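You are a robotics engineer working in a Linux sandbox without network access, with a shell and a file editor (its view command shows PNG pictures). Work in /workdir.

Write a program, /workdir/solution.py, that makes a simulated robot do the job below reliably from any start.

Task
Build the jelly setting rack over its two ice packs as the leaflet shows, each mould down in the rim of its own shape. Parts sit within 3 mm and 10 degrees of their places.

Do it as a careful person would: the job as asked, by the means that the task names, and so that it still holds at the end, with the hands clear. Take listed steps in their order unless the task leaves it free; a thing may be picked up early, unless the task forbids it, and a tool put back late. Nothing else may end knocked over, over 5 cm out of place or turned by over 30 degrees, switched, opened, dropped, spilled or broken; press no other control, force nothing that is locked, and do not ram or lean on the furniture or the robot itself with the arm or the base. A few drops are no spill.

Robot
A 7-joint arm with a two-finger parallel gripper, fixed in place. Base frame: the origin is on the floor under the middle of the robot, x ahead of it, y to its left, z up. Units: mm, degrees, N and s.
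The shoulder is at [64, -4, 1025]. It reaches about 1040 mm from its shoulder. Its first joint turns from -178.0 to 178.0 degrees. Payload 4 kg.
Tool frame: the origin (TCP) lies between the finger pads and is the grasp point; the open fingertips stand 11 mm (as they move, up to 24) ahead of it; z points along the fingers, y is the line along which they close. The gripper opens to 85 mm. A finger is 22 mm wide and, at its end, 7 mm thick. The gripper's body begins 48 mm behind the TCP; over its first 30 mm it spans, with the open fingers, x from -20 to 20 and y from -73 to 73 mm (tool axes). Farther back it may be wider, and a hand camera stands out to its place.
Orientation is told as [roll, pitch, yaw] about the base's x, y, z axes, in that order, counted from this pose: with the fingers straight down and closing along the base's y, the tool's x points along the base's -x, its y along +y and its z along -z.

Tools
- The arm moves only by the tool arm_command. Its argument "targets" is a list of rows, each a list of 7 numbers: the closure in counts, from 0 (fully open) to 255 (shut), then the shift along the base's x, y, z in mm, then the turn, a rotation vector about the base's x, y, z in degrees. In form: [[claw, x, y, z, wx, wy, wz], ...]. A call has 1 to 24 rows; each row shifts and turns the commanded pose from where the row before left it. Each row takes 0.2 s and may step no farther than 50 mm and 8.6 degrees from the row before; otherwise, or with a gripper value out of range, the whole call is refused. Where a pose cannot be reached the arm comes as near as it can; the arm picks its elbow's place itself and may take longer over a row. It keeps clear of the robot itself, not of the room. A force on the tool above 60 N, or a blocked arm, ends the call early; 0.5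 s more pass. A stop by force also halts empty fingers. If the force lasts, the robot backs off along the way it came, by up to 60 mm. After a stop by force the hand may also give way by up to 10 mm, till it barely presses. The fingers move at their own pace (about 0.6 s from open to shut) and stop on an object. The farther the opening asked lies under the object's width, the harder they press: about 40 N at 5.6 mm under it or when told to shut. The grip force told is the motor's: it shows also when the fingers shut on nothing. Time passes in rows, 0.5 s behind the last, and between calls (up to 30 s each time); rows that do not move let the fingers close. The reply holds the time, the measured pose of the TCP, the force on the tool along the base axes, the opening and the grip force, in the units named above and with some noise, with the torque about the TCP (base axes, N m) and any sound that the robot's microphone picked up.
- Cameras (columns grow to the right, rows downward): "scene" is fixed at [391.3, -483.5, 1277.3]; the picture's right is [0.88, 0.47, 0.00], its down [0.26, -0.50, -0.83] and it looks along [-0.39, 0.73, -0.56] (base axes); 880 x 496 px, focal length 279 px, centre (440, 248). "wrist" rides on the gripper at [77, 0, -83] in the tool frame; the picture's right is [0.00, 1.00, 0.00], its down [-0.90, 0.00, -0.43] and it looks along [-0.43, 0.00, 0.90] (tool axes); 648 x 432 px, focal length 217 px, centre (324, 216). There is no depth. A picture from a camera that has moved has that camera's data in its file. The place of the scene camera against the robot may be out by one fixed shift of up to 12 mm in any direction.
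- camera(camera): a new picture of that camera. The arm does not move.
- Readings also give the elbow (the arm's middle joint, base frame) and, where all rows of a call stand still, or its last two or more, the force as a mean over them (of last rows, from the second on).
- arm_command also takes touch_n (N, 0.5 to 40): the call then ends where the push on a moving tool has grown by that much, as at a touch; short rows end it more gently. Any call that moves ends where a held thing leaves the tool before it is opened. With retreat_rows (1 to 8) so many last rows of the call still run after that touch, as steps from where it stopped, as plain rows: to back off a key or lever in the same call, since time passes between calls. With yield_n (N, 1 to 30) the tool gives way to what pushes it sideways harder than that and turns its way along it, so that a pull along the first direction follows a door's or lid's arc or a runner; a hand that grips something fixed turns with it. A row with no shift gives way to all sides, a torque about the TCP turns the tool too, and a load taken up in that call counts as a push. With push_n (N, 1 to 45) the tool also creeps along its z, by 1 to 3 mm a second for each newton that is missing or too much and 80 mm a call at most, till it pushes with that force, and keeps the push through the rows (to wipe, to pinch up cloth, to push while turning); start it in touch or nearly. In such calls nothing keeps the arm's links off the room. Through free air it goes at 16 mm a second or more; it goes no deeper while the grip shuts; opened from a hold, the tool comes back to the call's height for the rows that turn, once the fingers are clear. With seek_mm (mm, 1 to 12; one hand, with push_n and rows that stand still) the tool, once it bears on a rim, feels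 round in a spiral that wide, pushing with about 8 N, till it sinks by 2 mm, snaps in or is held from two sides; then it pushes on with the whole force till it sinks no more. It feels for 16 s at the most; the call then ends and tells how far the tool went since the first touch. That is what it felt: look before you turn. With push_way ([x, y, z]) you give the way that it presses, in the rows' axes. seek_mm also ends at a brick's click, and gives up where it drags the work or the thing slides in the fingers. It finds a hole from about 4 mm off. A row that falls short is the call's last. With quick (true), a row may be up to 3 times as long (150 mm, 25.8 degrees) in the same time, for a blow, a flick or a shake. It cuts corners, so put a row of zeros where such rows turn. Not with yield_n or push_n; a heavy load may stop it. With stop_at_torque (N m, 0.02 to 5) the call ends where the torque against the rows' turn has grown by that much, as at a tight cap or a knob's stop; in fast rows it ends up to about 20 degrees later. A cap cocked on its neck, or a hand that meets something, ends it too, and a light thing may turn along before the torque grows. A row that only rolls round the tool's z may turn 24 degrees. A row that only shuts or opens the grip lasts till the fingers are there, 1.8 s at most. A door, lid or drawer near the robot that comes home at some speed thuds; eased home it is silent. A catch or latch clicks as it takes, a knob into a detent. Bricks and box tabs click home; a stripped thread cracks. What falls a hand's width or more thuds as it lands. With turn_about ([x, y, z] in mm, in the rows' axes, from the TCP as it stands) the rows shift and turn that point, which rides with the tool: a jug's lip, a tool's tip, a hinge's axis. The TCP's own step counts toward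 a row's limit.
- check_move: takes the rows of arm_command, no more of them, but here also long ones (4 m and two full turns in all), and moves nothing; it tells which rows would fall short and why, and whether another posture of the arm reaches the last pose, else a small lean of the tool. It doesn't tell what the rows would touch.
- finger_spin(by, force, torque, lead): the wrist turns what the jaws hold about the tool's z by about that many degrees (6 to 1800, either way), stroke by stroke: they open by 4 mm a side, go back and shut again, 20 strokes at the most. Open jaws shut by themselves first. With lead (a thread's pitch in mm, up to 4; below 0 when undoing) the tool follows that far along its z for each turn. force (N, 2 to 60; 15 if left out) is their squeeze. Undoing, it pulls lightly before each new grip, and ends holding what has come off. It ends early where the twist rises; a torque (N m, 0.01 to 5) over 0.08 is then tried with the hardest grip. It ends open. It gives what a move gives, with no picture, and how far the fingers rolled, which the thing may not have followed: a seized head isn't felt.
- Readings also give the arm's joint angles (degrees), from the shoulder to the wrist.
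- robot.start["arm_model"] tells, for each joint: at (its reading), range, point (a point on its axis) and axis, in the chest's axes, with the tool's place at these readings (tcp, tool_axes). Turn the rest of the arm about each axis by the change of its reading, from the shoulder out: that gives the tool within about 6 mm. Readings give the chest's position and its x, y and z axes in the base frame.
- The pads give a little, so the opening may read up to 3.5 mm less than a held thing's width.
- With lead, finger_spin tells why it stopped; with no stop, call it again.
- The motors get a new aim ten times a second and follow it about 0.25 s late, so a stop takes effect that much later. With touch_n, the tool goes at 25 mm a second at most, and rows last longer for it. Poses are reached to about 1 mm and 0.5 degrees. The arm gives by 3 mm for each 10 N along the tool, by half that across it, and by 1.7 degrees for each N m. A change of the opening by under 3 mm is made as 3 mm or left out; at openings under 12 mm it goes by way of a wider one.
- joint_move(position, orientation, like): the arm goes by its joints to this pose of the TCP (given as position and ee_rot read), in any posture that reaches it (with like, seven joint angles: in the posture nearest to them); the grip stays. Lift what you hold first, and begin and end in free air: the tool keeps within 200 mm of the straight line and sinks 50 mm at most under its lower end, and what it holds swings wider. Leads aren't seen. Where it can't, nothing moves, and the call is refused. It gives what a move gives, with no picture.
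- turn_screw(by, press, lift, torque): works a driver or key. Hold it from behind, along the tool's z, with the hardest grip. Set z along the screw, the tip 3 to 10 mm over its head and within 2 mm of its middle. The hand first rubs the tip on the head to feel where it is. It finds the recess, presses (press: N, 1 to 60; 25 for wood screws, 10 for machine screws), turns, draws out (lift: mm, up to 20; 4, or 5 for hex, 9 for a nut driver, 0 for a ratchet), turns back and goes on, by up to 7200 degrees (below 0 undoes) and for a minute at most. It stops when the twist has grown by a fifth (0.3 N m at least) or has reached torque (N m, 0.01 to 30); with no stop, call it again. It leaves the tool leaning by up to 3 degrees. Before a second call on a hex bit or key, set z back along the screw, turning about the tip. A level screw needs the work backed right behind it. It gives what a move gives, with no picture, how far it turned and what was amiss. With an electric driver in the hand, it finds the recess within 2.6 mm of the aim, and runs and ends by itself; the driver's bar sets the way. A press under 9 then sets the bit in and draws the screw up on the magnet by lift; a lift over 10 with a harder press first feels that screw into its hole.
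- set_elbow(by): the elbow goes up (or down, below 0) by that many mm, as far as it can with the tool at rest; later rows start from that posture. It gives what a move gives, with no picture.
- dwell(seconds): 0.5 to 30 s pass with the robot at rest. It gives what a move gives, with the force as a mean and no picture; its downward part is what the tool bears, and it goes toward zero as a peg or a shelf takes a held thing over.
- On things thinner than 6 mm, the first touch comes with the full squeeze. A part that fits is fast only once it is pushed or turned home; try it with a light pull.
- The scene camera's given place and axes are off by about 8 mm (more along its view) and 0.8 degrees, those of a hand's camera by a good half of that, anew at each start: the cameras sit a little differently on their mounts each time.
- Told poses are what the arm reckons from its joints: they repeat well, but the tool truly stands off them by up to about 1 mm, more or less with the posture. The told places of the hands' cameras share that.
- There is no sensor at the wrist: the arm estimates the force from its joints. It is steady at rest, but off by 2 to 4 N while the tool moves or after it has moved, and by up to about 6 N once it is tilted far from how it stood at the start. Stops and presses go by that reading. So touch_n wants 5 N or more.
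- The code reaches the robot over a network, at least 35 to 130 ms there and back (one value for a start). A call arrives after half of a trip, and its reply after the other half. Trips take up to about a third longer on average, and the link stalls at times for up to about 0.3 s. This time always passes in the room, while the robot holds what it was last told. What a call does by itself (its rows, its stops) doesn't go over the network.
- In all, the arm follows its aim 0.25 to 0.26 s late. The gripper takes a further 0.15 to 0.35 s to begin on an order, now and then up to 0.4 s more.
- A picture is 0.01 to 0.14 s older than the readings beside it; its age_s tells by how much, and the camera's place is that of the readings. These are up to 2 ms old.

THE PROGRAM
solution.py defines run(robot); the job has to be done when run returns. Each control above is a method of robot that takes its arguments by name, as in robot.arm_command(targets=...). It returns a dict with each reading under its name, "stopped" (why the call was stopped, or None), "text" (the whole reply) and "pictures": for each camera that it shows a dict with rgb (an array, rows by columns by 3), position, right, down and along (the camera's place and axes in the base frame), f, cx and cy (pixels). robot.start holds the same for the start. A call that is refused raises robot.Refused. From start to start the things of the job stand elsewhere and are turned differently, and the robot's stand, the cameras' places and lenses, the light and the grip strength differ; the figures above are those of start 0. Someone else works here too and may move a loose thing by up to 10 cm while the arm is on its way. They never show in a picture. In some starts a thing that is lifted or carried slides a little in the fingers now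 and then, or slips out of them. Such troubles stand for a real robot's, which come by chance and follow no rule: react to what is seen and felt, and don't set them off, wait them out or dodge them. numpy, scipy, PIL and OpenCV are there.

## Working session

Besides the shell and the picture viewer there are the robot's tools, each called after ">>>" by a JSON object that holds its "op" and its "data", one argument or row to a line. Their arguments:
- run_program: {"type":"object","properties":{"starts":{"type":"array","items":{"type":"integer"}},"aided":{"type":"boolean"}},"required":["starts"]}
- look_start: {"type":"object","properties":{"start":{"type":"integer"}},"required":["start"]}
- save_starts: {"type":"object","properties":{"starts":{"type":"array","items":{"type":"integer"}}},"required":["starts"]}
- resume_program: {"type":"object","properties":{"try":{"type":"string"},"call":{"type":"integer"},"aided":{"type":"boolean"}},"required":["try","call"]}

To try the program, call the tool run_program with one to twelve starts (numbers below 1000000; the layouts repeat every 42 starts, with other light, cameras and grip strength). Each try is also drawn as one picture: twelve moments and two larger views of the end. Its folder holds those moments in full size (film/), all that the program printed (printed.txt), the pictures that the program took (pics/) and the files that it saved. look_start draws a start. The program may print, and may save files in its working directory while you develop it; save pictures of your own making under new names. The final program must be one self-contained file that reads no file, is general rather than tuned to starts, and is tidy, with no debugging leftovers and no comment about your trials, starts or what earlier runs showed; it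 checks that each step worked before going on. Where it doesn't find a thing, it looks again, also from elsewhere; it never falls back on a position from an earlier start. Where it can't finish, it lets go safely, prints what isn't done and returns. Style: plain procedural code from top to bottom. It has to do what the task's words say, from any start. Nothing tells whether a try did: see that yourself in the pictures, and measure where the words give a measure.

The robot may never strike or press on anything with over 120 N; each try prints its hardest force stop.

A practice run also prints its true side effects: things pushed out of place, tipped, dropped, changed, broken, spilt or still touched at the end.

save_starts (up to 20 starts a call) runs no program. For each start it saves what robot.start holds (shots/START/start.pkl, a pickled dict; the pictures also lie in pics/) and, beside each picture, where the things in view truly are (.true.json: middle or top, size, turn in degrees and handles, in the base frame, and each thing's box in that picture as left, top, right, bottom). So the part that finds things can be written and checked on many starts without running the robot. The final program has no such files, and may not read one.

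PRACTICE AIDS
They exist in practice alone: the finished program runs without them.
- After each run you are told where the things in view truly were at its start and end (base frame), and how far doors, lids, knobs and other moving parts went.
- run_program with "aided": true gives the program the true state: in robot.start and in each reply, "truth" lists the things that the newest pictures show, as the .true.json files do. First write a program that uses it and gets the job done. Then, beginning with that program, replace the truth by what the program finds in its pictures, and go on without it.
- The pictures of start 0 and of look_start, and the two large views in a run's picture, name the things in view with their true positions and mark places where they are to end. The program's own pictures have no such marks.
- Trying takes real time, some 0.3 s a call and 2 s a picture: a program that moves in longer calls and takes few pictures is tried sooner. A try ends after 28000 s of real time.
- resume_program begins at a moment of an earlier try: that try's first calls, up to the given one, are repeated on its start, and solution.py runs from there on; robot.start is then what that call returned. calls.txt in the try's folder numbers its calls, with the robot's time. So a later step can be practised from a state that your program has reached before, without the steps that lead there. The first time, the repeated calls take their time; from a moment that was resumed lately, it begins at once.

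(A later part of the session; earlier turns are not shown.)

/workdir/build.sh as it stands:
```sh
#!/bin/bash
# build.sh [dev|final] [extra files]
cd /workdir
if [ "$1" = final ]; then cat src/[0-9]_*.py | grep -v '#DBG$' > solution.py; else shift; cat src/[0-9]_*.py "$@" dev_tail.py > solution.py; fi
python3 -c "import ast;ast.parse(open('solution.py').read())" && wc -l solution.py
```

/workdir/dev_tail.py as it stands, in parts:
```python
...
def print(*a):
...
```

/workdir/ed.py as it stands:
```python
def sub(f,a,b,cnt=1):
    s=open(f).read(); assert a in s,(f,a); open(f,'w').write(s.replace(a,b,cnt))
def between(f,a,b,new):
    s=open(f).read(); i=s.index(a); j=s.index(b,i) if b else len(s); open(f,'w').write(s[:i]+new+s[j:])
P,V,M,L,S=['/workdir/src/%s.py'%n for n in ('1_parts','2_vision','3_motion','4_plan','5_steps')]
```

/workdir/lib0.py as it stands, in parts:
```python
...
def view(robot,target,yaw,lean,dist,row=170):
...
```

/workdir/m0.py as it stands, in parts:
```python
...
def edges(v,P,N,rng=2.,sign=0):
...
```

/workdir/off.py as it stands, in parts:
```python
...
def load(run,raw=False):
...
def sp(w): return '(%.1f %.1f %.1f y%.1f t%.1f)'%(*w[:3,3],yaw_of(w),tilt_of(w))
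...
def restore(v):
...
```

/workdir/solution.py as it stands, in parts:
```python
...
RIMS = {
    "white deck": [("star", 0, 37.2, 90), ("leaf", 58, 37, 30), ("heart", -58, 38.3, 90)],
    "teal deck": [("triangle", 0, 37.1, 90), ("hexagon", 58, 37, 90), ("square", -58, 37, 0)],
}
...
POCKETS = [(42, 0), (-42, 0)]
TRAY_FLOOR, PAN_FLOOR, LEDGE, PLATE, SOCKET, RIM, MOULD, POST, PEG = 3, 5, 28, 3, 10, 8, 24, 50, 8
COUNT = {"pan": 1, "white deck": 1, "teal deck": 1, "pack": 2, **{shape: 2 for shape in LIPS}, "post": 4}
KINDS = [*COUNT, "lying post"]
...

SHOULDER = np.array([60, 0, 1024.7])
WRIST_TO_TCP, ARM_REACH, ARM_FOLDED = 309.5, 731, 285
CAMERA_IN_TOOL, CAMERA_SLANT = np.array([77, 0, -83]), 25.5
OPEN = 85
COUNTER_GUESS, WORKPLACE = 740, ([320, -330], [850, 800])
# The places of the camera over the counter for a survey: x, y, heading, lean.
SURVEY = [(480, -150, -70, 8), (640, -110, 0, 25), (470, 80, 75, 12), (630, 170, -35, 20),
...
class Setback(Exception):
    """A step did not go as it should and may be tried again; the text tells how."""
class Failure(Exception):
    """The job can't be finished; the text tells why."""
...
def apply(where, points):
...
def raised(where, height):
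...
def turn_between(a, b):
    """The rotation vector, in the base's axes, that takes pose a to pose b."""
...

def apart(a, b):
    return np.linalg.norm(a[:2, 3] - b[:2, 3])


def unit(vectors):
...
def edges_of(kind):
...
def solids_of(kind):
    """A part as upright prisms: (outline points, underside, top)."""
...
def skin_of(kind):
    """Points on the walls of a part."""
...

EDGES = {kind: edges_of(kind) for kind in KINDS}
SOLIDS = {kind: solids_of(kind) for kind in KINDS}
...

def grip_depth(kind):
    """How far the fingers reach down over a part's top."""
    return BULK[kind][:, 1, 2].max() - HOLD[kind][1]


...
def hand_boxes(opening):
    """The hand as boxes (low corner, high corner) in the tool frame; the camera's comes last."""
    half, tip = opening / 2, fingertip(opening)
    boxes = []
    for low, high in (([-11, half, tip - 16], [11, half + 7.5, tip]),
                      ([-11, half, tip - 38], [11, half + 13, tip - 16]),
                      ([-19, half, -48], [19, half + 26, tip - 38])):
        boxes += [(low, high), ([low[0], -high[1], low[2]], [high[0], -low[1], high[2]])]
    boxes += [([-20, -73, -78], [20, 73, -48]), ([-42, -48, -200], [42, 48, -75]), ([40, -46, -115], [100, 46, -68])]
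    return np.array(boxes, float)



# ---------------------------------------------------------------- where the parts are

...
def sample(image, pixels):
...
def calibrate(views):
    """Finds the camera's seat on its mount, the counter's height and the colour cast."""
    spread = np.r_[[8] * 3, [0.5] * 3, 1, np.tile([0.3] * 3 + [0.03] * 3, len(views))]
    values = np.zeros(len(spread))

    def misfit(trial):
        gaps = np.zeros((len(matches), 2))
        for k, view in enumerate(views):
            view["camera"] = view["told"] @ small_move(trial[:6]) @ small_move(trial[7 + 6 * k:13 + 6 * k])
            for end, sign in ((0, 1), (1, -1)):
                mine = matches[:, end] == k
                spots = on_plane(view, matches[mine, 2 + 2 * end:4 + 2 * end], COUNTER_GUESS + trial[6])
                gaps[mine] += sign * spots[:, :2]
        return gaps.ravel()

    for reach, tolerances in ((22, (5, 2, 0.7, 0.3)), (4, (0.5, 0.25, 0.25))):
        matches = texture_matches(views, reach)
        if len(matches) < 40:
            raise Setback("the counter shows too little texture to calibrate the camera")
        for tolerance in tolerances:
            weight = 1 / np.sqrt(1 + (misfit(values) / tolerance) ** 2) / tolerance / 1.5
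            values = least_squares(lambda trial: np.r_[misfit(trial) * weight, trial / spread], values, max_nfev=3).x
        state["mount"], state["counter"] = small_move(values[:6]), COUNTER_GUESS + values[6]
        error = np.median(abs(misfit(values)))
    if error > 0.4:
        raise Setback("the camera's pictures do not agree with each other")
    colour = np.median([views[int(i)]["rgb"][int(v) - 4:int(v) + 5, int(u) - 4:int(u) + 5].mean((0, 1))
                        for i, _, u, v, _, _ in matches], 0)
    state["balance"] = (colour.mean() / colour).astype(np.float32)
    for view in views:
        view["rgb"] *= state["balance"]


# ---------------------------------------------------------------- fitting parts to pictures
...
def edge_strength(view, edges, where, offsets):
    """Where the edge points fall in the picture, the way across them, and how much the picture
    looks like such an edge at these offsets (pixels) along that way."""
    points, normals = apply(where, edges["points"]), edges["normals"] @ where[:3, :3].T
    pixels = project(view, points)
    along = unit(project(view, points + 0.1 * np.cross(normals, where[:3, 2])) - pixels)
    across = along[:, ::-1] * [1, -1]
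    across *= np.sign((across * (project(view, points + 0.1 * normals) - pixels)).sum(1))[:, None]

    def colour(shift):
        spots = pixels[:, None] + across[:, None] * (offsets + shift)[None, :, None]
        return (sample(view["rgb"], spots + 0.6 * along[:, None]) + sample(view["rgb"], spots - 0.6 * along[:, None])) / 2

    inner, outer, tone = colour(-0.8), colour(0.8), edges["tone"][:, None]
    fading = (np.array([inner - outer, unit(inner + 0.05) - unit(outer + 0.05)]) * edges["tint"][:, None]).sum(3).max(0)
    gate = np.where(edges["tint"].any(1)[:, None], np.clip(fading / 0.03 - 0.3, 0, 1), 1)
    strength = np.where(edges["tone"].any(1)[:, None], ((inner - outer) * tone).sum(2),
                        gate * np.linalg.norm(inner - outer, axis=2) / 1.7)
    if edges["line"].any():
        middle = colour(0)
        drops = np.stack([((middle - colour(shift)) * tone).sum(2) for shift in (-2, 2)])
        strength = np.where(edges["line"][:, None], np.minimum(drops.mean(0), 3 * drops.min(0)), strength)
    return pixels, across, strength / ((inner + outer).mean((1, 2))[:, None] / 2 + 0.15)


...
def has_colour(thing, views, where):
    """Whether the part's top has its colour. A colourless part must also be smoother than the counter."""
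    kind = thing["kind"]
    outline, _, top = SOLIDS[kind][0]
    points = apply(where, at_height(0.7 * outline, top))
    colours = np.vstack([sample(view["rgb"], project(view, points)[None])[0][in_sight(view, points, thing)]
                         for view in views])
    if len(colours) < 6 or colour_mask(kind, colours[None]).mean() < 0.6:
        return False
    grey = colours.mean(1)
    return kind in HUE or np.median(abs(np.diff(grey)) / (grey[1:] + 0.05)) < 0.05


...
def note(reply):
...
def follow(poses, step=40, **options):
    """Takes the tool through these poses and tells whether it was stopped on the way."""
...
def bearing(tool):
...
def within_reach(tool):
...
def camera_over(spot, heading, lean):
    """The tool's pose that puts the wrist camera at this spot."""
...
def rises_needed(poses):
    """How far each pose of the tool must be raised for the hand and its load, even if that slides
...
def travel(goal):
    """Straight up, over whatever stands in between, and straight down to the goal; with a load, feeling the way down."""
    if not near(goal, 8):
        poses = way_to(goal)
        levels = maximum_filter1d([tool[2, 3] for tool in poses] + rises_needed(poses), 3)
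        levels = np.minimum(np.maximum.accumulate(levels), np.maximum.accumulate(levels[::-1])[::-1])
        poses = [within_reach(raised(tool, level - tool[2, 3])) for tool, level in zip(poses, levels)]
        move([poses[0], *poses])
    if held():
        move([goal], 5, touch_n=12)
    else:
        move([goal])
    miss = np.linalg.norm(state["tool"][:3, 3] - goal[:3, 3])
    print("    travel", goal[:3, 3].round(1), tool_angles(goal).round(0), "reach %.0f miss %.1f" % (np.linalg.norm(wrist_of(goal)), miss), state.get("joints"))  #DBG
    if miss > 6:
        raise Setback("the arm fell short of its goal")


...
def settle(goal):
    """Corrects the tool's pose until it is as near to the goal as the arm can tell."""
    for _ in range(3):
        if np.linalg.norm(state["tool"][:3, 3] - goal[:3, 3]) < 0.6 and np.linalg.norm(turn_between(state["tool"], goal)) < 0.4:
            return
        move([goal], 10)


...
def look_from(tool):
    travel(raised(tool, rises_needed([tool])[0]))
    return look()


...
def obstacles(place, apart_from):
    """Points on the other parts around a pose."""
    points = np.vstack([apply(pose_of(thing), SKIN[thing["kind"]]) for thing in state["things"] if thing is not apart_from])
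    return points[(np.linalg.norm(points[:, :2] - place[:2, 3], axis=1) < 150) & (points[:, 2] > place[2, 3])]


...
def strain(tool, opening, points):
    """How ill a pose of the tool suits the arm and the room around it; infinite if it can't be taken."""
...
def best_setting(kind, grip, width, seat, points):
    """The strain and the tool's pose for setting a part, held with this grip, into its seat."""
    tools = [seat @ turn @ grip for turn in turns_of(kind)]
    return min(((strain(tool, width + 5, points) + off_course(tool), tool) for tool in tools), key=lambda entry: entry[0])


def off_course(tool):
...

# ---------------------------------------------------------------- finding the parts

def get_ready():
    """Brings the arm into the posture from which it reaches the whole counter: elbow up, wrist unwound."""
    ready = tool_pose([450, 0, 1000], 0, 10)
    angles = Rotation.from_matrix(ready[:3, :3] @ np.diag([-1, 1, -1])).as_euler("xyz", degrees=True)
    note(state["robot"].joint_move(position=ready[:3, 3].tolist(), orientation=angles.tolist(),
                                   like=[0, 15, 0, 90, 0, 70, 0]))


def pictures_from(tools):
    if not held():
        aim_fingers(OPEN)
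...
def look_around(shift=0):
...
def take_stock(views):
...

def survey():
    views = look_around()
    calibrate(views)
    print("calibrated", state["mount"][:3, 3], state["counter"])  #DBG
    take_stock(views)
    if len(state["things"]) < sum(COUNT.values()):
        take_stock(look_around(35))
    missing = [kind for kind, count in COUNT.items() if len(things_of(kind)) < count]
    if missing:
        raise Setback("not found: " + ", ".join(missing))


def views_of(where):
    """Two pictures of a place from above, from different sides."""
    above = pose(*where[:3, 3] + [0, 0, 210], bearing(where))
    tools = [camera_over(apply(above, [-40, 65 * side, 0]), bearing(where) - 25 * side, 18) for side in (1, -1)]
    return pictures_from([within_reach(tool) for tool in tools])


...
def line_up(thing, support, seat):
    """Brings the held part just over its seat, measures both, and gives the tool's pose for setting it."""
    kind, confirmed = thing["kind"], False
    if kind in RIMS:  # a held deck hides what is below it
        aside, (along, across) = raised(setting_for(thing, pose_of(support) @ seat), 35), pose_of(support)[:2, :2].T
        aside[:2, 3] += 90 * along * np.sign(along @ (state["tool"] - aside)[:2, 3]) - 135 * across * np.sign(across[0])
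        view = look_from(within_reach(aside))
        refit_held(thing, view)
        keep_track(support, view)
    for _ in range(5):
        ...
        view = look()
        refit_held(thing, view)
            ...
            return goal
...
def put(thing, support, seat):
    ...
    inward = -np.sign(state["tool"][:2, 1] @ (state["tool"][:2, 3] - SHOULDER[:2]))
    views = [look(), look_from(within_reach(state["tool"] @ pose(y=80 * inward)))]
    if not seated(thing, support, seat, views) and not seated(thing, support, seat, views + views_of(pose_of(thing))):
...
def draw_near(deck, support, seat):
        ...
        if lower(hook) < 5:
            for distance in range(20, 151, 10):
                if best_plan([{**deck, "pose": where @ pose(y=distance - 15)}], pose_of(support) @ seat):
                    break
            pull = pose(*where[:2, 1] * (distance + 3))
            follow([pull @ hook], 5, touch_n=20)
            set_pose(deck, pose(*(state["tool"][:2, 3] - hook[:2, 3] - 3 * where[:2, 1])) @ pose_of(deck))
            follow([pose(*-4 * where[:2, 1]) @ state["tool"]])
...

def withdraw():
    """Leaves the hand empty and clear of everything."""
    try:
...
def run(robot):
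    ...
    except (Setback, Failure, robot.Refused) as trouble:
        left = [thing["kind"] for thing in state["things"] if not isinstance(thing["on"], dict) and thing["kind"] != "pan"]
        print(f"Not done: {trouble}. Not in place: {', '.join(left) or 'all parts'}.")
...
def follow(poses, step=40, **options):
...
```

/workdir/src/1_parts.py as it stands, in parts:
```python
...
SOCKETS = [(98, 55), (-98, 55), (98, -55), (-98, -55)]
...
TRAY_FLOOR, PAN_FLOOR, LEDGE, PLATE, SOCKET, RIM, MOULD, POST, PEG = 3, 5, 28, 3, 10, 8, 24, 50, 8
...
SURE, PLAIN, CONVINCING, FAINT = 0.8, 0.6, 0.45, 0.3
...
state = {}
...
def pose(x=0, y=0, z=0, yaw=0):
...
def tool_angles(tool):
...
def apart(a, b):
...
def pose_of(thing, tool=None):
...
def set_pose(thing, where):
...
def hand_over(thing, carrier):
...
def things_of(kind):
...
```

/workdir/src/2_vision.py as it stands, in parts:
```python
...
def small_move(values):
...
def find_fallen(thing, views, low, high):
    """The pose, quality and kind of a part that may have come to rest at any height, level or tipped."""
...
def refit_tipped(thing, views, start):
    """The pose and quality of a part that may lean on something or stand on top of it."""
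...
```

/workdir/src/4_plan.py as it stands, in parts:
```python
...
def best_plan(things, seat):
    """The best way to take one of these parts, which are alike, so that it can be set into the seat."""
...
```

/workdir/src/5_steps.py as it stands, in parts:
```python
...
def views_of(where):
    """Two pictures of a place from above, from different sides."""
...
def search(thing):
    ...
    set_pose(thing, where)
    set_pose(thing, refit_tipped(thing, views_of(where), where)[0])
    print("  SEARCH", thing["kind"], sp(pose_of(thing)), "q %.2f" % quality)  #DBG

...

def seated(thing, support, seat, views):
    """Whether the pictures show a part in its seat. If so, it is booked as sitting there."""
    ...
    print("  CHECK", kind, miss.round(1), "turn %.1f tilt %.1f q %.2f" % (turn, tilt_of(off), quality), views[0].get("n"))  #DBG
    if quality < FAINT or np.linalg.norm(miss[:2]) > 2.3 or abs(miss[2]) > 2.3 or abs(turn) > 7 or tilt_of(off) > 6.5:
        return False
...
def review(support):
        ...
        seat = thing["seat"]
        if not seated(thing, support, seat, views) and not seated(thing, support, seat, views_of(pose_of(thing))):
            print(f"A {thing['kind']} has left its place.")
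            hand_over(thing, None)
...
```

View /workdir/view/a.png

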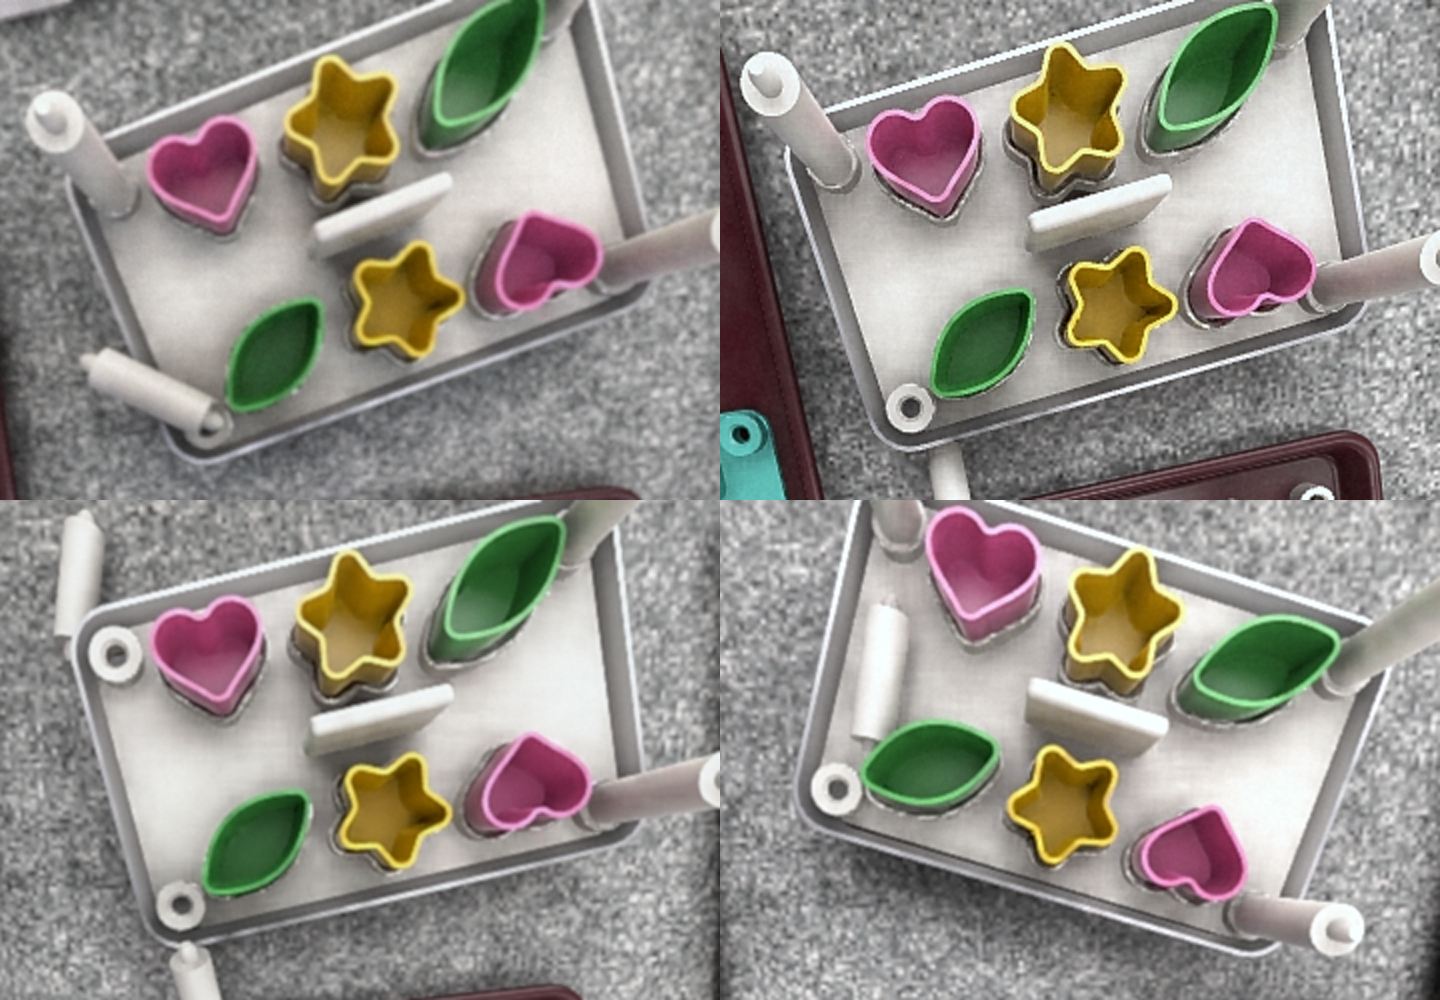

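```bash
cd /workdir; for k in heart star leaf square triangle hexagon pack; do grep -h "CHECK $k" runs/01[5-6]*/log.txt runs/020*/log.txt | awk '{print $(NF-1)}' | sort -n | awk -v k=$k '{a[NR]=$1} END{print k, NR, a[1],a[2],a[3],a[5],a[10],a[int(NR/2)]}'; done
cat > e1.py <<'E'
from ed import *
sub(S,'def seated(thing, support, seat, views):','def seated(thing, support, seat, views, bar=FAINT):')
sub(S,'    if quality < FAINT or np.linalg.norm(miss[:2])','    if quality < bar or np.linalg.norm(miss[:2])')
sub(S,'''        if not seated(thing, support, seat, views) and not seated(thing, support, seat, views_of(pose_of(thing))):
''','''        if not (seated(thing, support, seat, views, PLAIN)
                or seated(thing, support, seat, views_of(pose_of(thing)), CONVINCING)):
''')
sub(S,'''    set_pose(thing, refit_tipped(thing, views_of(where), where)[0])
''','''    where = refit_tipped(thing, views_of(where), where)[0]
    if thing["kind"] == "lying post":  # it is round, so no side of it is up
        roll = np.degrees(np.arctan2(where[2, 1], where[2, 2]))
        where = where @ pose(z=9) @ small_move([0, 0, 0, -roll, 0, 0]) @ pose(z=-9)
    set_pose(thing, where)
''')
E
python3 e1.py; python3 - <<'E'
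import sys; sys.argv=['x']
exec(open('/workdir/off.py').read())
for run,i,seat in (('021_start98',81,None),('021_start92',96,None),('021_start97',99,None),('021_start100',78,None)):
    V=load(run); restore(V[i]); white=things_of('white deck')[0]
    for at in SOCKETS:
        seat=pose(*at,SOCKET); th=min([t for t in state['things'] if 'post' in t['kind']],key=lambda t:apart(pose_of(t),pose_of(white)@seat))
        if refit_tipped({'kind':'post','on':None,'pose':pose()},[],pose())[1]>1: pass
        state['things'].remove(th); q=refit_tipped({**th,'kind':'post'},V[i:i+2],pose_of(white)@seat)[1]; state['things'].append(th)
        if q>.6: continue
        hand_over(th,None); last=(pose_of(white)@seat)[:2,3]
        where,q,th['kind']=find_fallen(th,V[i:i+2],last-130,last+130)
        if th['kind']=='lying post':
            roll = np.degrees(np.arctan2(where[2, 1], where[2, 2]))
            where = where @ pose(z=9) @ small_move([0, 0, 0, -roll, 0, 0]) @ pose(z=-9)
        set_pose(th,where); p=best_plan([th],pose_of(white)@seat)
        print('>>',run,at,th['kind'],sp(where),'%.2f'%q,p and (round(p['cost'],1),tool_angles(p['tool'])))
E
```

```text
heart 101 0.80 0.85 0.86 0.89 0.90 0.93
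star 100 0.91 0.93 0.94 0.94 0.95 0.97
leaf 100 0.92 0.92 0.93 0.94 0.95 0.97
square 85 0.76 0.82 0.83 0.88 0.90 0.95
triangle 86 0.94 0.95 0.95 0.96 0.96 0.97
hexagon 85 0.94 0.95 0.96 0.97 0.97 0.97
pack 52 0.90 0.91 0.91 0.91 0.92 0.94
    fallen post (586.1 353.0 775.2 y0.0 t0.0) 0.44
    fallen post (638.7 215.8 805.9 y-0.0 t2.5) 0.43
    fallen post (642.9 212.2 795.6 y-0.0 t2.0) 0.43
    fallen lying post (580.0 286.3 753.4 y73.4 t13.6) 0.69
    fallen lying post (639.3 328.1 784.7 y164.8 t29.6) 0.71
    fallen lying post (639.0 316.1 801.0 y161.1 t0.0) 0.42
    fallen lying post (654.0 324.3 782.4 y164.2 t29.8) 0.63
    fallen lying post (558.6 222.3 758.9 y72.2 t3.9) 0.74
    fallen lying post (645.6 320.0 773.8 y167.7 t0.0) 0.63
    fallen lying post (658.8 322.8 781.6 y164.3 t29.3) 0.59
    fallen lying post (606.0 220.2 850.9 y68.1 t10.4) 0.44
>> 021_start98 (98, 55) lying post (638.0 324.0 783.6 y164.8 t8.2) 0.71 NoneTraceback (most recent call last):
  File "<stdin>", line 8, in <module>
ValueError: The truth value of an array with more than one element is ambiguous. Use a.any() or a.all()
```

```bash
cd /workdir; python3 - <<'E'
import pickle,glob,numpy as np
for f in sorted(glob.glob('shots/*/start.pkl'),key=lambda f:int(f.split('/')[1])):
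    s=pickle.load(open(f,'rb'))
    print(f.split('/')[1],s['chest position'],s['position'],s['arm_model']['joints'][1]['point'] if 'joints' in s['arm_model'] else list(s['arm_model'])[:9], end=' | ')
print(); print(list(s)); print(str(s['arm_model'])[:900])
E
./build.sh final; python3 -m pyflakes solution.py 2>&1 | head; awk 'length>120{print FILENAME":"FNR": "length}' solution.py; python3 - <<'E'
import re,collections
s=open('/workdir/solution.py').read()
c=collections.Counter(re.findall(r'[A-Za-z_]\w*',s))
print([k for k in re.findall(r'def (\w+)',s)+re.findall(r'\b[A-Z_]{3,}\b',s)+re.findall(r'import (\w+)',s) if c[k]<2])
E
```

```text
0 [0.0, 0.2, 1024.6] [344.6, 305.0, 1074.0] ['at', 'range', 'point', 'axis', 'slides', 'tcp', 'tool_axes'] | 1 [0.0, -0.2, 1024.7] [418.3, 190.6, 1032.4] ['at', 'range', 'point', 'axis', 'slides', 'tcp', 'tool_axes'] | 2 [0.0, -0.0, 1024.9] [414.7, -198.9, 1088.3] ['at', 'range', 'point', 'axis', 'slides', 'tcp', 'tool_axes'] | 3 [0.0, -0.1, 1025.0] [449.7, 94.4, 1058.1] ['at', 'range', 'point', 'axis', 'slides', 'tcp', 'tool_axes'] | 4 [0.0, -0.0, 1024.8] [458.2, -291.9, 1022.6] ['at', 'range', 'point', 'axis', 'slides', 'tcp', 'tool_axes'] | 5 [0.1, -0.1, 1024.8] [401.9, -223.5, 1093.7] ['at', 'range', 'point', 'axis', 'slides', 'tcp', 'tool_axes'] | 6 [0.1, -0.2, 1024.8] [457.9, -292.6, 1044.5] ['at', 'range', 'point', 'axis', 'slides', 'tcp', 'tool_axes'] | 7 [-0.1, 0.0, 1024.8] [391.1, -316.6, 1035.9] ['at', 'range', 'point', 'axis', 'slides', 'tcp', 'tool_axes'] | 8 [0.0, 0.0, 1024.7] [473.4, -267.3, 1051.9] ['at', 'range', 'point', 'axis', 'slides', 'tcp', 'tool_axes'] | 9 [-0.0, -0.1, 1024.8] [456.0, -58.8, 1051.2] ['at', 'range', 'point', 'axis', 'slides', 'tcp', 'tool_axes'] | 10 [-0.1, 0.0, 1024.7] [444.3, 289.7, 1064.9] ['at',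 'range', 'point', 'axis', 'slides', 'tcp', 'tool_axes'] | 11 [0.0, 0.0, 1024.7] [299.6, 349.3, 1014.4] ['at', 'range', 'point', 'axis', 'slides', 'tcp', 'tool_axes'] | 12 [-0.0, 0.1, 1024.6] [502.5, -207.1, 1017.2] ['at', 'range', 'point', 'axis', 'slides', 'tcp', 'tool_axes'] | 13 [-0.1, 0.1, 1024.7] [536.9, -85.4, 1040.4] ['at', 'range', 'point', 'axis', 'slides', 'tcp', 'tool_axes'] | 14 [0.1, 0.2, 1024.7] [407.4, -335.0, 1024.2] ['at', 'range', 'point', 'axis', 'slides', 'tcp', 'tool_axes'] | 15 [0.1, -0.1, 1024.8] [408.8, -210.2, 1093.7] ['at', 'range', 'point', 'axis', 'slides', 'tcp', 'tool_axes'] | 16 [-0.1, -0.0, 1024.7] [442.5, -125.2, 1044.8] ['at', 'range', 'point', 'axis', 'slides', 'tcp', 'tool_axes'] | 17 [-0.1, -0.1, 1024.8] [410.6, -246.5, 1095.4] ['at', 'range', 'point', 'axis', 'slides', 'tcp', 'tool_axes'] | 18 [0.1, 0.1, 1024.9] [453.2, -299.4, 1084.7] ['at', 'range', 'point', 'axis', 'slides', 'tcp', 'tool_axes'] | 19 [0.0, 0.0, 1024.9] [543.2, 9.7, 997.9] ['at', 'range', 'point', 'axis', 'slides', 'tcp', 'tool_axes'] | 42 [-0.0, 0.1, 1024.9] [512.7, -180.3, 1008.2] ['at', 'range', 'point', 'axis', 'slides', 'tcp', 'tool_axes'] | 43 [-0.0, 0.0, 1024.7] [262.2, 336.5, 996.0] ['at', 'range', 'point', 'axis', 'slides', 'tcp', 'tool_axes'] | 44 [0.1, 0.2, 1024.8] [320.4, 270.0, 1057.1] ['at', 'range', 'point', 'axis', 'slides', 'tcp', 'tool_axes'] | 45 [0.3, 0.1, 1024.6] [409.5, -208.7, 1087.4] ['at', 'range', 'point', 'axis', 'slides', 'tcp', 'tool_axes'] | 46 [0.1, -0.1, 1024.8] [280.2, 340.9, 1008.2] ['at', 'range', 'point', 'axis', 'slides', 'tcp', 'tool_axes'] | 47 [-0.1, -0.0, 1024.8] [419.3, 188.2, 1032.3] ['at', 'range', 'point', 'axis', 'slides', 'tcp', 'tool_axes'] | 48 [0.1, 0.0, 1024.8] [457.1, 44.5, 1085.4] ['at', 'range', 'point', 'axis',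 'slides', 'tcp', 'tool_axes'] | 49 [-0.1, 0.0, 1024.9] [449.5, -306.2, 1037.0] ['at', 'range', 'point', 'axis', 'slides', 'tcp', 'tool_axes'] | 
['stopped', 'text', 'time', 'position', 'ee_rot', 'contact_force', 'torque', 'gripper_width', 'finger_force', 'joint angles', 'elbow', 'chest position', 'chest axes', 'pictures', 'arm_model']
{'at': [-24.62, 26.75, 22.61, 74.72, -10.13, 80.39, -133.33], 'range': [[-175.0, 175.0], [-126.0, 126.0], [-175.0, 175.0], [2.0, 145.0], [-175.0, 175.0], [-117.0, 117.0], [-175.0, 175.0]], 'point': [[60.0, 0.0, -128.4], [57.8, -4.9, 0.0], [141.2, -50.1, 187.9], [231.7, -85.1, 374.6], [377.1, -230.3, 339.1], [448.9, -306.2, 321.6], [449.2, -306.2, 154.1]], 'axis': [[0.0, 0.0, 1.0], [0.4166, 0.9091, 0.0], [-0.4091, 0.1875, -0.893], [0.6967, 0.6962, -0.173], [-0.6763, 0.7179, 0.1654], [0.7279, 0.6857, 0.0004], [-0.0014, 0.0008, 1.0]], 'slides': [False, False, False, False, False, False, False], 'tcp': [449.4, -306.4, 12.1], 'tool_axes': [[-1.0, 0.0008, -0.0014], [0.0008, 1.0, -0.0008], [0.0014, -0.0008, -1.0]]}
1373 solution.py
python3.13: No module named pyflakes
solution.py:524: 122
solution.py:859: 121
solution.py:883: 128
solution.py:918: 124
solution.py:950: 122
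solution.py:1371: 123
['run', 'CAMERA_SLANT', 'TCP', 'WARP_INVERSE_MAP', 'TM_CCOEFF_NORMED', 'TM_CCORR', 'ZXY', 'numpy']
```

```bash
cd /workdir; cat > e1.py <<'E'
from ed import *
sub(P,'CAMERA_IN_TOOL, CAMERA_SLANT = np.array([77, 0, -83]), 25.5\nOPEN = 85\n','CAMERA_IN_TOOL, OPEN = np.array([77, 0, -83]), 85\n')
sub(P,'COUNTER_GUESS, WORKPLACE = 740, ([320, -330], [850, 800])\n','# The height of a standard counter, which the survey refines, and the part of it that is searched.\nCOUNTER_GUESS, WORKPLACE = 740, ([320, -330], [850, 800])\n')
sub(P,'TRAY_FLOOR, PAN_FLOOR, LEDGE','# Heights of the kit\'s floors and features.\nTRAY_FLOOR, PAN_FLOOR, LEDGE')
sub(P,'SHOULDER = np.array([60, 0, 1024.7])','SHOULDER = np.array([60, 0, 1025])')
between(P,'EDGES = {kind','def grip_depth','''def bulk_of(kind):
    """A part as boxes (low corner, high corner) that hide what is behind them."""
    if kind == "pan":
        return np.array([[[-117, y - 1, 0], [117, y + 1, 38]] for y in (73.5, -73.5)] +
                        [[[x - 1, -74.5, 0], [x + 1, 74.5, 38]] for x in (116, -116)])
    least = 7 if kind in RIMS else 0
    return np.array([[[*outline.min(0), low], [*outline.max(0), max(top, least)]]
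                     for outline, low, top in solids_of(kind)[:2]])


EDGES = {kind: edges_of(kind) for kind in KINDS}
SOLIDS = {kind: solids_of(kind) for kind in KINDS}
SKIN = {kind: skin_of(kind) for kind in KINDS}
BULK = {kind: bulk_of(kind) for kind in KINDS}


''')
sub(P,'    return np.array(boxes, float)\n\n\n\n','    return np.array(boxes, float)\n\n\n')
sub(V,'''        return (sample(view["rgb"], spots + 0.6 * along[:, None]) + sample(view["rgb"], spots - 0.6 * along[:, None])) / 2
''','''        return sum(sample(view["rgb"], spots + aside * along[:, None]) for aside in (0.6, -0.6)) / 2
''')
sub(V,'''    fading = (np.array([inner - outer, unit(inner + 0.05) - unit(outer + 0.05)]) * edges["tint"][:, None]).sum(3).max(0)
''','''    changes = np.array([inner - outer, unit(inner + 0.05) - unit(outer + 0.05)])
    fading = (changes * edges["tint"][:, None]).sum(3).max(0)
''')
sub(M,'''    """Straight up, over whatever stands in between, and straight down to the goal; with a load, feeling the way down."""''','''    """Straight up, over whatever stands in between, and straight down; with a load, feeling the way down."""''')
sub(M,'''        if np.linalg.norm(state["tool"][:3, 3] - goal[:3, 3]) < 0.6 and np.linalg.norm(turn_between(state["tool"], goal)) < 0.4:
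''','''        if distance(state["tool"], goal) < 0.6 and angle_between(state["tool"], goal) < 0.4:
''')
sub(P,'''def apart(a, b):
''','''def angle_between(a, b):
    return np.linalg.norm(turn_between(a, b))


def distance(a, b):
    return np.linalg.norm(a[:3, 3] - b[:3, 3])


def apart(a, b):
    """The distance of two poses as seen from above."""
''')
sub(M,'np.linalg.norm(state["tool"][:3, 3] - goal[:3, 3])','distance(state["tool"], goal)')
import re
for f in (V,M,L,S):
    s=open(f).read(); s=re.sub(r'np\.linalg\.norm\(turn_between\(([^()]*)\)\)',r'angle_between(\1)',s); open(f,'w').write(s)
sub(S,'''            for distance in range(20, 151, 10):
                if best_plan([{**deck, "pose": where @ pose(y=distance - 15)}], pose_of(support) @ seat):
                    break
            pull = pose(*where[:2, 1] * (distance + 3))
            follow([pull @ hook], 5, touch_n=20)
''','''            for pull in range(20, 151, 10):
                if best_plan([{**deck, "pose": where @ pose(y=pull - 15)}], pose_of(support) @ seat):
                    break
            follow([pose(*where[:2, 1] * (pull + 3)) @ hook], 5, touch_n=20)
''')
sub(M,'''    travel(raised(tool, rises_needed([tool])[0]))
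''','''    """A picture from the nearest pose to this one that is in reach and clear of everything."""
    tool = within_reach(tool)
    travel(within_reach(raised(tool, rises_needed([tool])[0])))
''')
sub(S,'''    tools = [camera_over(apply(above, [-40, 65 * side, 0]), bearing(where) - 25 * side, 18) for side in (1, -1)]
    return pictures_from([within_reach(tool) for tool in tools])
''','''    return pictures_from([camera_over(apply(above, [-40, 65 * side, 0]), bearing(where) - 25 * side, 18)
                          for side in (1, -1)])
''')
sub(S,'look_from(within_reach(aside))','look_from(aside)')
sub(S,'look_from(within_reach(state["tool"] @ pose(y=80 * inward)))','look_from(state["tool"] @ pose(y=80 * inward))')
sub(L,'''    points = np.vstack([apply(pose_of(thing), SKIN[thing["kind"]]) for thing in state["things"] if thing is not apart_from])
''','''    others = [thing for thing in state["things"] if thing is not apart_from]
    points = np.vstack([apply(pose_of(thing), SKIN[thing["kind"]]) for thing in others])
''')
sub(L,'''    return min(((strain(tool, width + 5, points) + off_course(tool), tool) for tool in tools), key=lambda entry: entry[0])
''','''    costs = [strain(tool, width + 5, points) + off_course(tool) for tool in tools]
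    return min(costs), tools[np.argmin(costs)]
''')
between(S,'def survey()','def views_of','''def survey():
    """Calibrates the camera and finds the whole kit, looking again from elsewhere where that fails."""
    calibrated, missing = False, list(COUNT)
    for shift in (0, 35, -25):
        views = look_around(shift)
        calibrated = calibrated or calibrate(views)
        print("calibrated", calibrated, state["mount"][:3, 3], state["counter"])  #DBG
        if calibrated:
            take_stock(views)
            missing = [kind for kind, count in COUNT.items() if len(things_of(kind)) < count]
        if not missing:
            return
    raise Failure("not found: " + ", ".join(missing))


''')
sub(S,'''"""Brings the arm into''','''"""Brings the arm into''')
sub(V,'''    """Finds the camera's seat on its mount, the counter's height and the colour cast."""''','''    """Finds the camera's seat on its mount, the counter's height and the colour cast. Tells whether it could."""''')
sub(V,'            raise Setback("the counter shows too little texture to calibrate the camera")','            return False')
sub(V,'        raise Setback("the camera\'s pictures do not agree with each other")','        return False')
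sub(V,'''        view["rgb"] *= state["balance"]
''','''        view["rgb"] *= state["balance"]
    return True
''')
between(S,'        left = [thing["kind"]','    withdraw()\n','''        placed = [thing["kind"] for thing in state["things"] if isinstance(thing["on"], dict)]
        left = [kind for kind, count in COUNT.items() if kind != "pan" and placed.count(kind) < count]
        print(f"Not done: {trouble}. Still to be set: {', '.join(left) or 'nothing'}.")
''')
for f in (P,V,M,L):
    s=open(f).read().rstrip('\n')+'\n\n'; open(f,'w').write(s)
sub(S,'\n\n# ---------------------------------------------------------------- finding','\n# ---------------------------------------------------------------- finding') if open(S).read().startswith('\n\n') else None
E
python3 e1.py; ./build.sh final;  awk 'length>120{print FILENAME":"FNR": "length}' solution.py; grep -n -B3 -A2 '^# -------' solution.py | grep -v "^--" | awk '{printf "%s|", substr($0,1,28)} END{print ""}'; tail -22 solution.py; grep -n "CAMERA_SLANT" *.py | head
```

```text
1399 solution.py
15-from scipy.optimize impor|16-from scipy.spatial.transf|17-|18:# -----------------------|19-|20-# The middle line of each|55-# A post's own frame in t|56-LYING = np.array([[0, 0, |57-|58:# -----------------------|59-|60-SHOULDER = np.array([60, |85-    """The job can't be f|86-|87-|88:# -----------------------|89-|90-def pose(x=0, y=0, z=0, y|188-    return np.c_[points,|189-|190-|191:# ----------------------|192-|193-def edge(outline, height|295-    return np.array(boxe|296-|297-|298:# ----------------------|299-|300-def base_of(thing, tool=|326-    return next((thing f|327-|328-|329:# ----------------------|330-|331-def told_camera(picture)|414-    return (saturation <|415-|416-|417:# ----------------------|418-|419-def texture_matches(view|485-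    return True|486-|487-|488:# ----------------------|489-|490-def on_a_deck(where):|756-    set_pose(thing, wher|757-|758-|759:# ----------------------|760-|761-def note(reply):|921-|922-|923-|924:# ----------------------|925-|926-def grip_on(kind, direct|1005-    return best if "thi|1006-|1007-|1008:# ---------------------|1009-|1010-def get_ready():|1131-                slide_t|1132-|1133-|1134:# ---------------------|1135-|1136-def approach(kind, supp|
        free_hand()
    except (Setback, state["robot"].Refused):
        if held():
            hand_over(held(), None)
            lower(raised(state["tool"], state["counter"] - state["tool"][2, 3]))
            set_fingers(state["opening"] + 8)
        follow([raised(state["tool"], HOVER)], 12)


def run(robot):
    state.update(robot=robot, balance=np.ones(3, np.float32), mount=np.eye(4), counter=COUNTER_GUESS, things=[], claw=0)
    note(robot.start)
    try:
        get_ready()
        survey()
        build()
        print("The rack is built.")
    except (Setback, Failure, robot.Refused) as trouble:
        placed = [thing["kind"] for thing in state["things"] if isinstance(thing["on"], dict)]
        left = [kind for kind, count in COUNT.items() if kind != "pan" and placed.count(kind) < count]
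        print(f"Not done: {trouble}. Still to be set: {', '.join(left) or 'nothing'}.")
    withdraw()
e1.py:2:sub(P,'CAMERA_IN_TOOL, CAMERA_SLANT = np.array([77, 0, -83]), 25.5\nOPEN = 85\n','CAMERA_IN_TOOL, OPEN = np.array([77, 0, -83]), 85\n')
```

```bash
cd /workdir; cat > e1.py <<'E'
from ed import *
sub(S,'''    note(state["robot"].joint_move(position=ready[:3, 3].tolist(), orientation=angles.tolist(),
                                   like=[0, 15, 0, 90, 0, 70, 0]))
''','''    try:
        note(state["robot"].joint_move(position=ready[:3, 3].tolist(), orientation=angles.tolist(),
                                       like=[0, 15, 0, 90, 0, 70, 0]))
    except state["robot"].Refused:
        travel(ready)
''')
E
python3 e1.py; ./build.sh final; sed -n 916,926p solution.py; ./build.sh dev
```

```text
1402 solution.py
def look_from(tool):
    """A picture from the nearest pose to this one that is in reach and clear of everything."""
    tool = within_reach(tool)
    travel(within_reach(raised(tool, rises_needed([tool])[0])))
    return look()



# ---------------------------------------------------------------- planning a grip

def grip_on(kind, direction, side, lean):
1463 solution.py
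```

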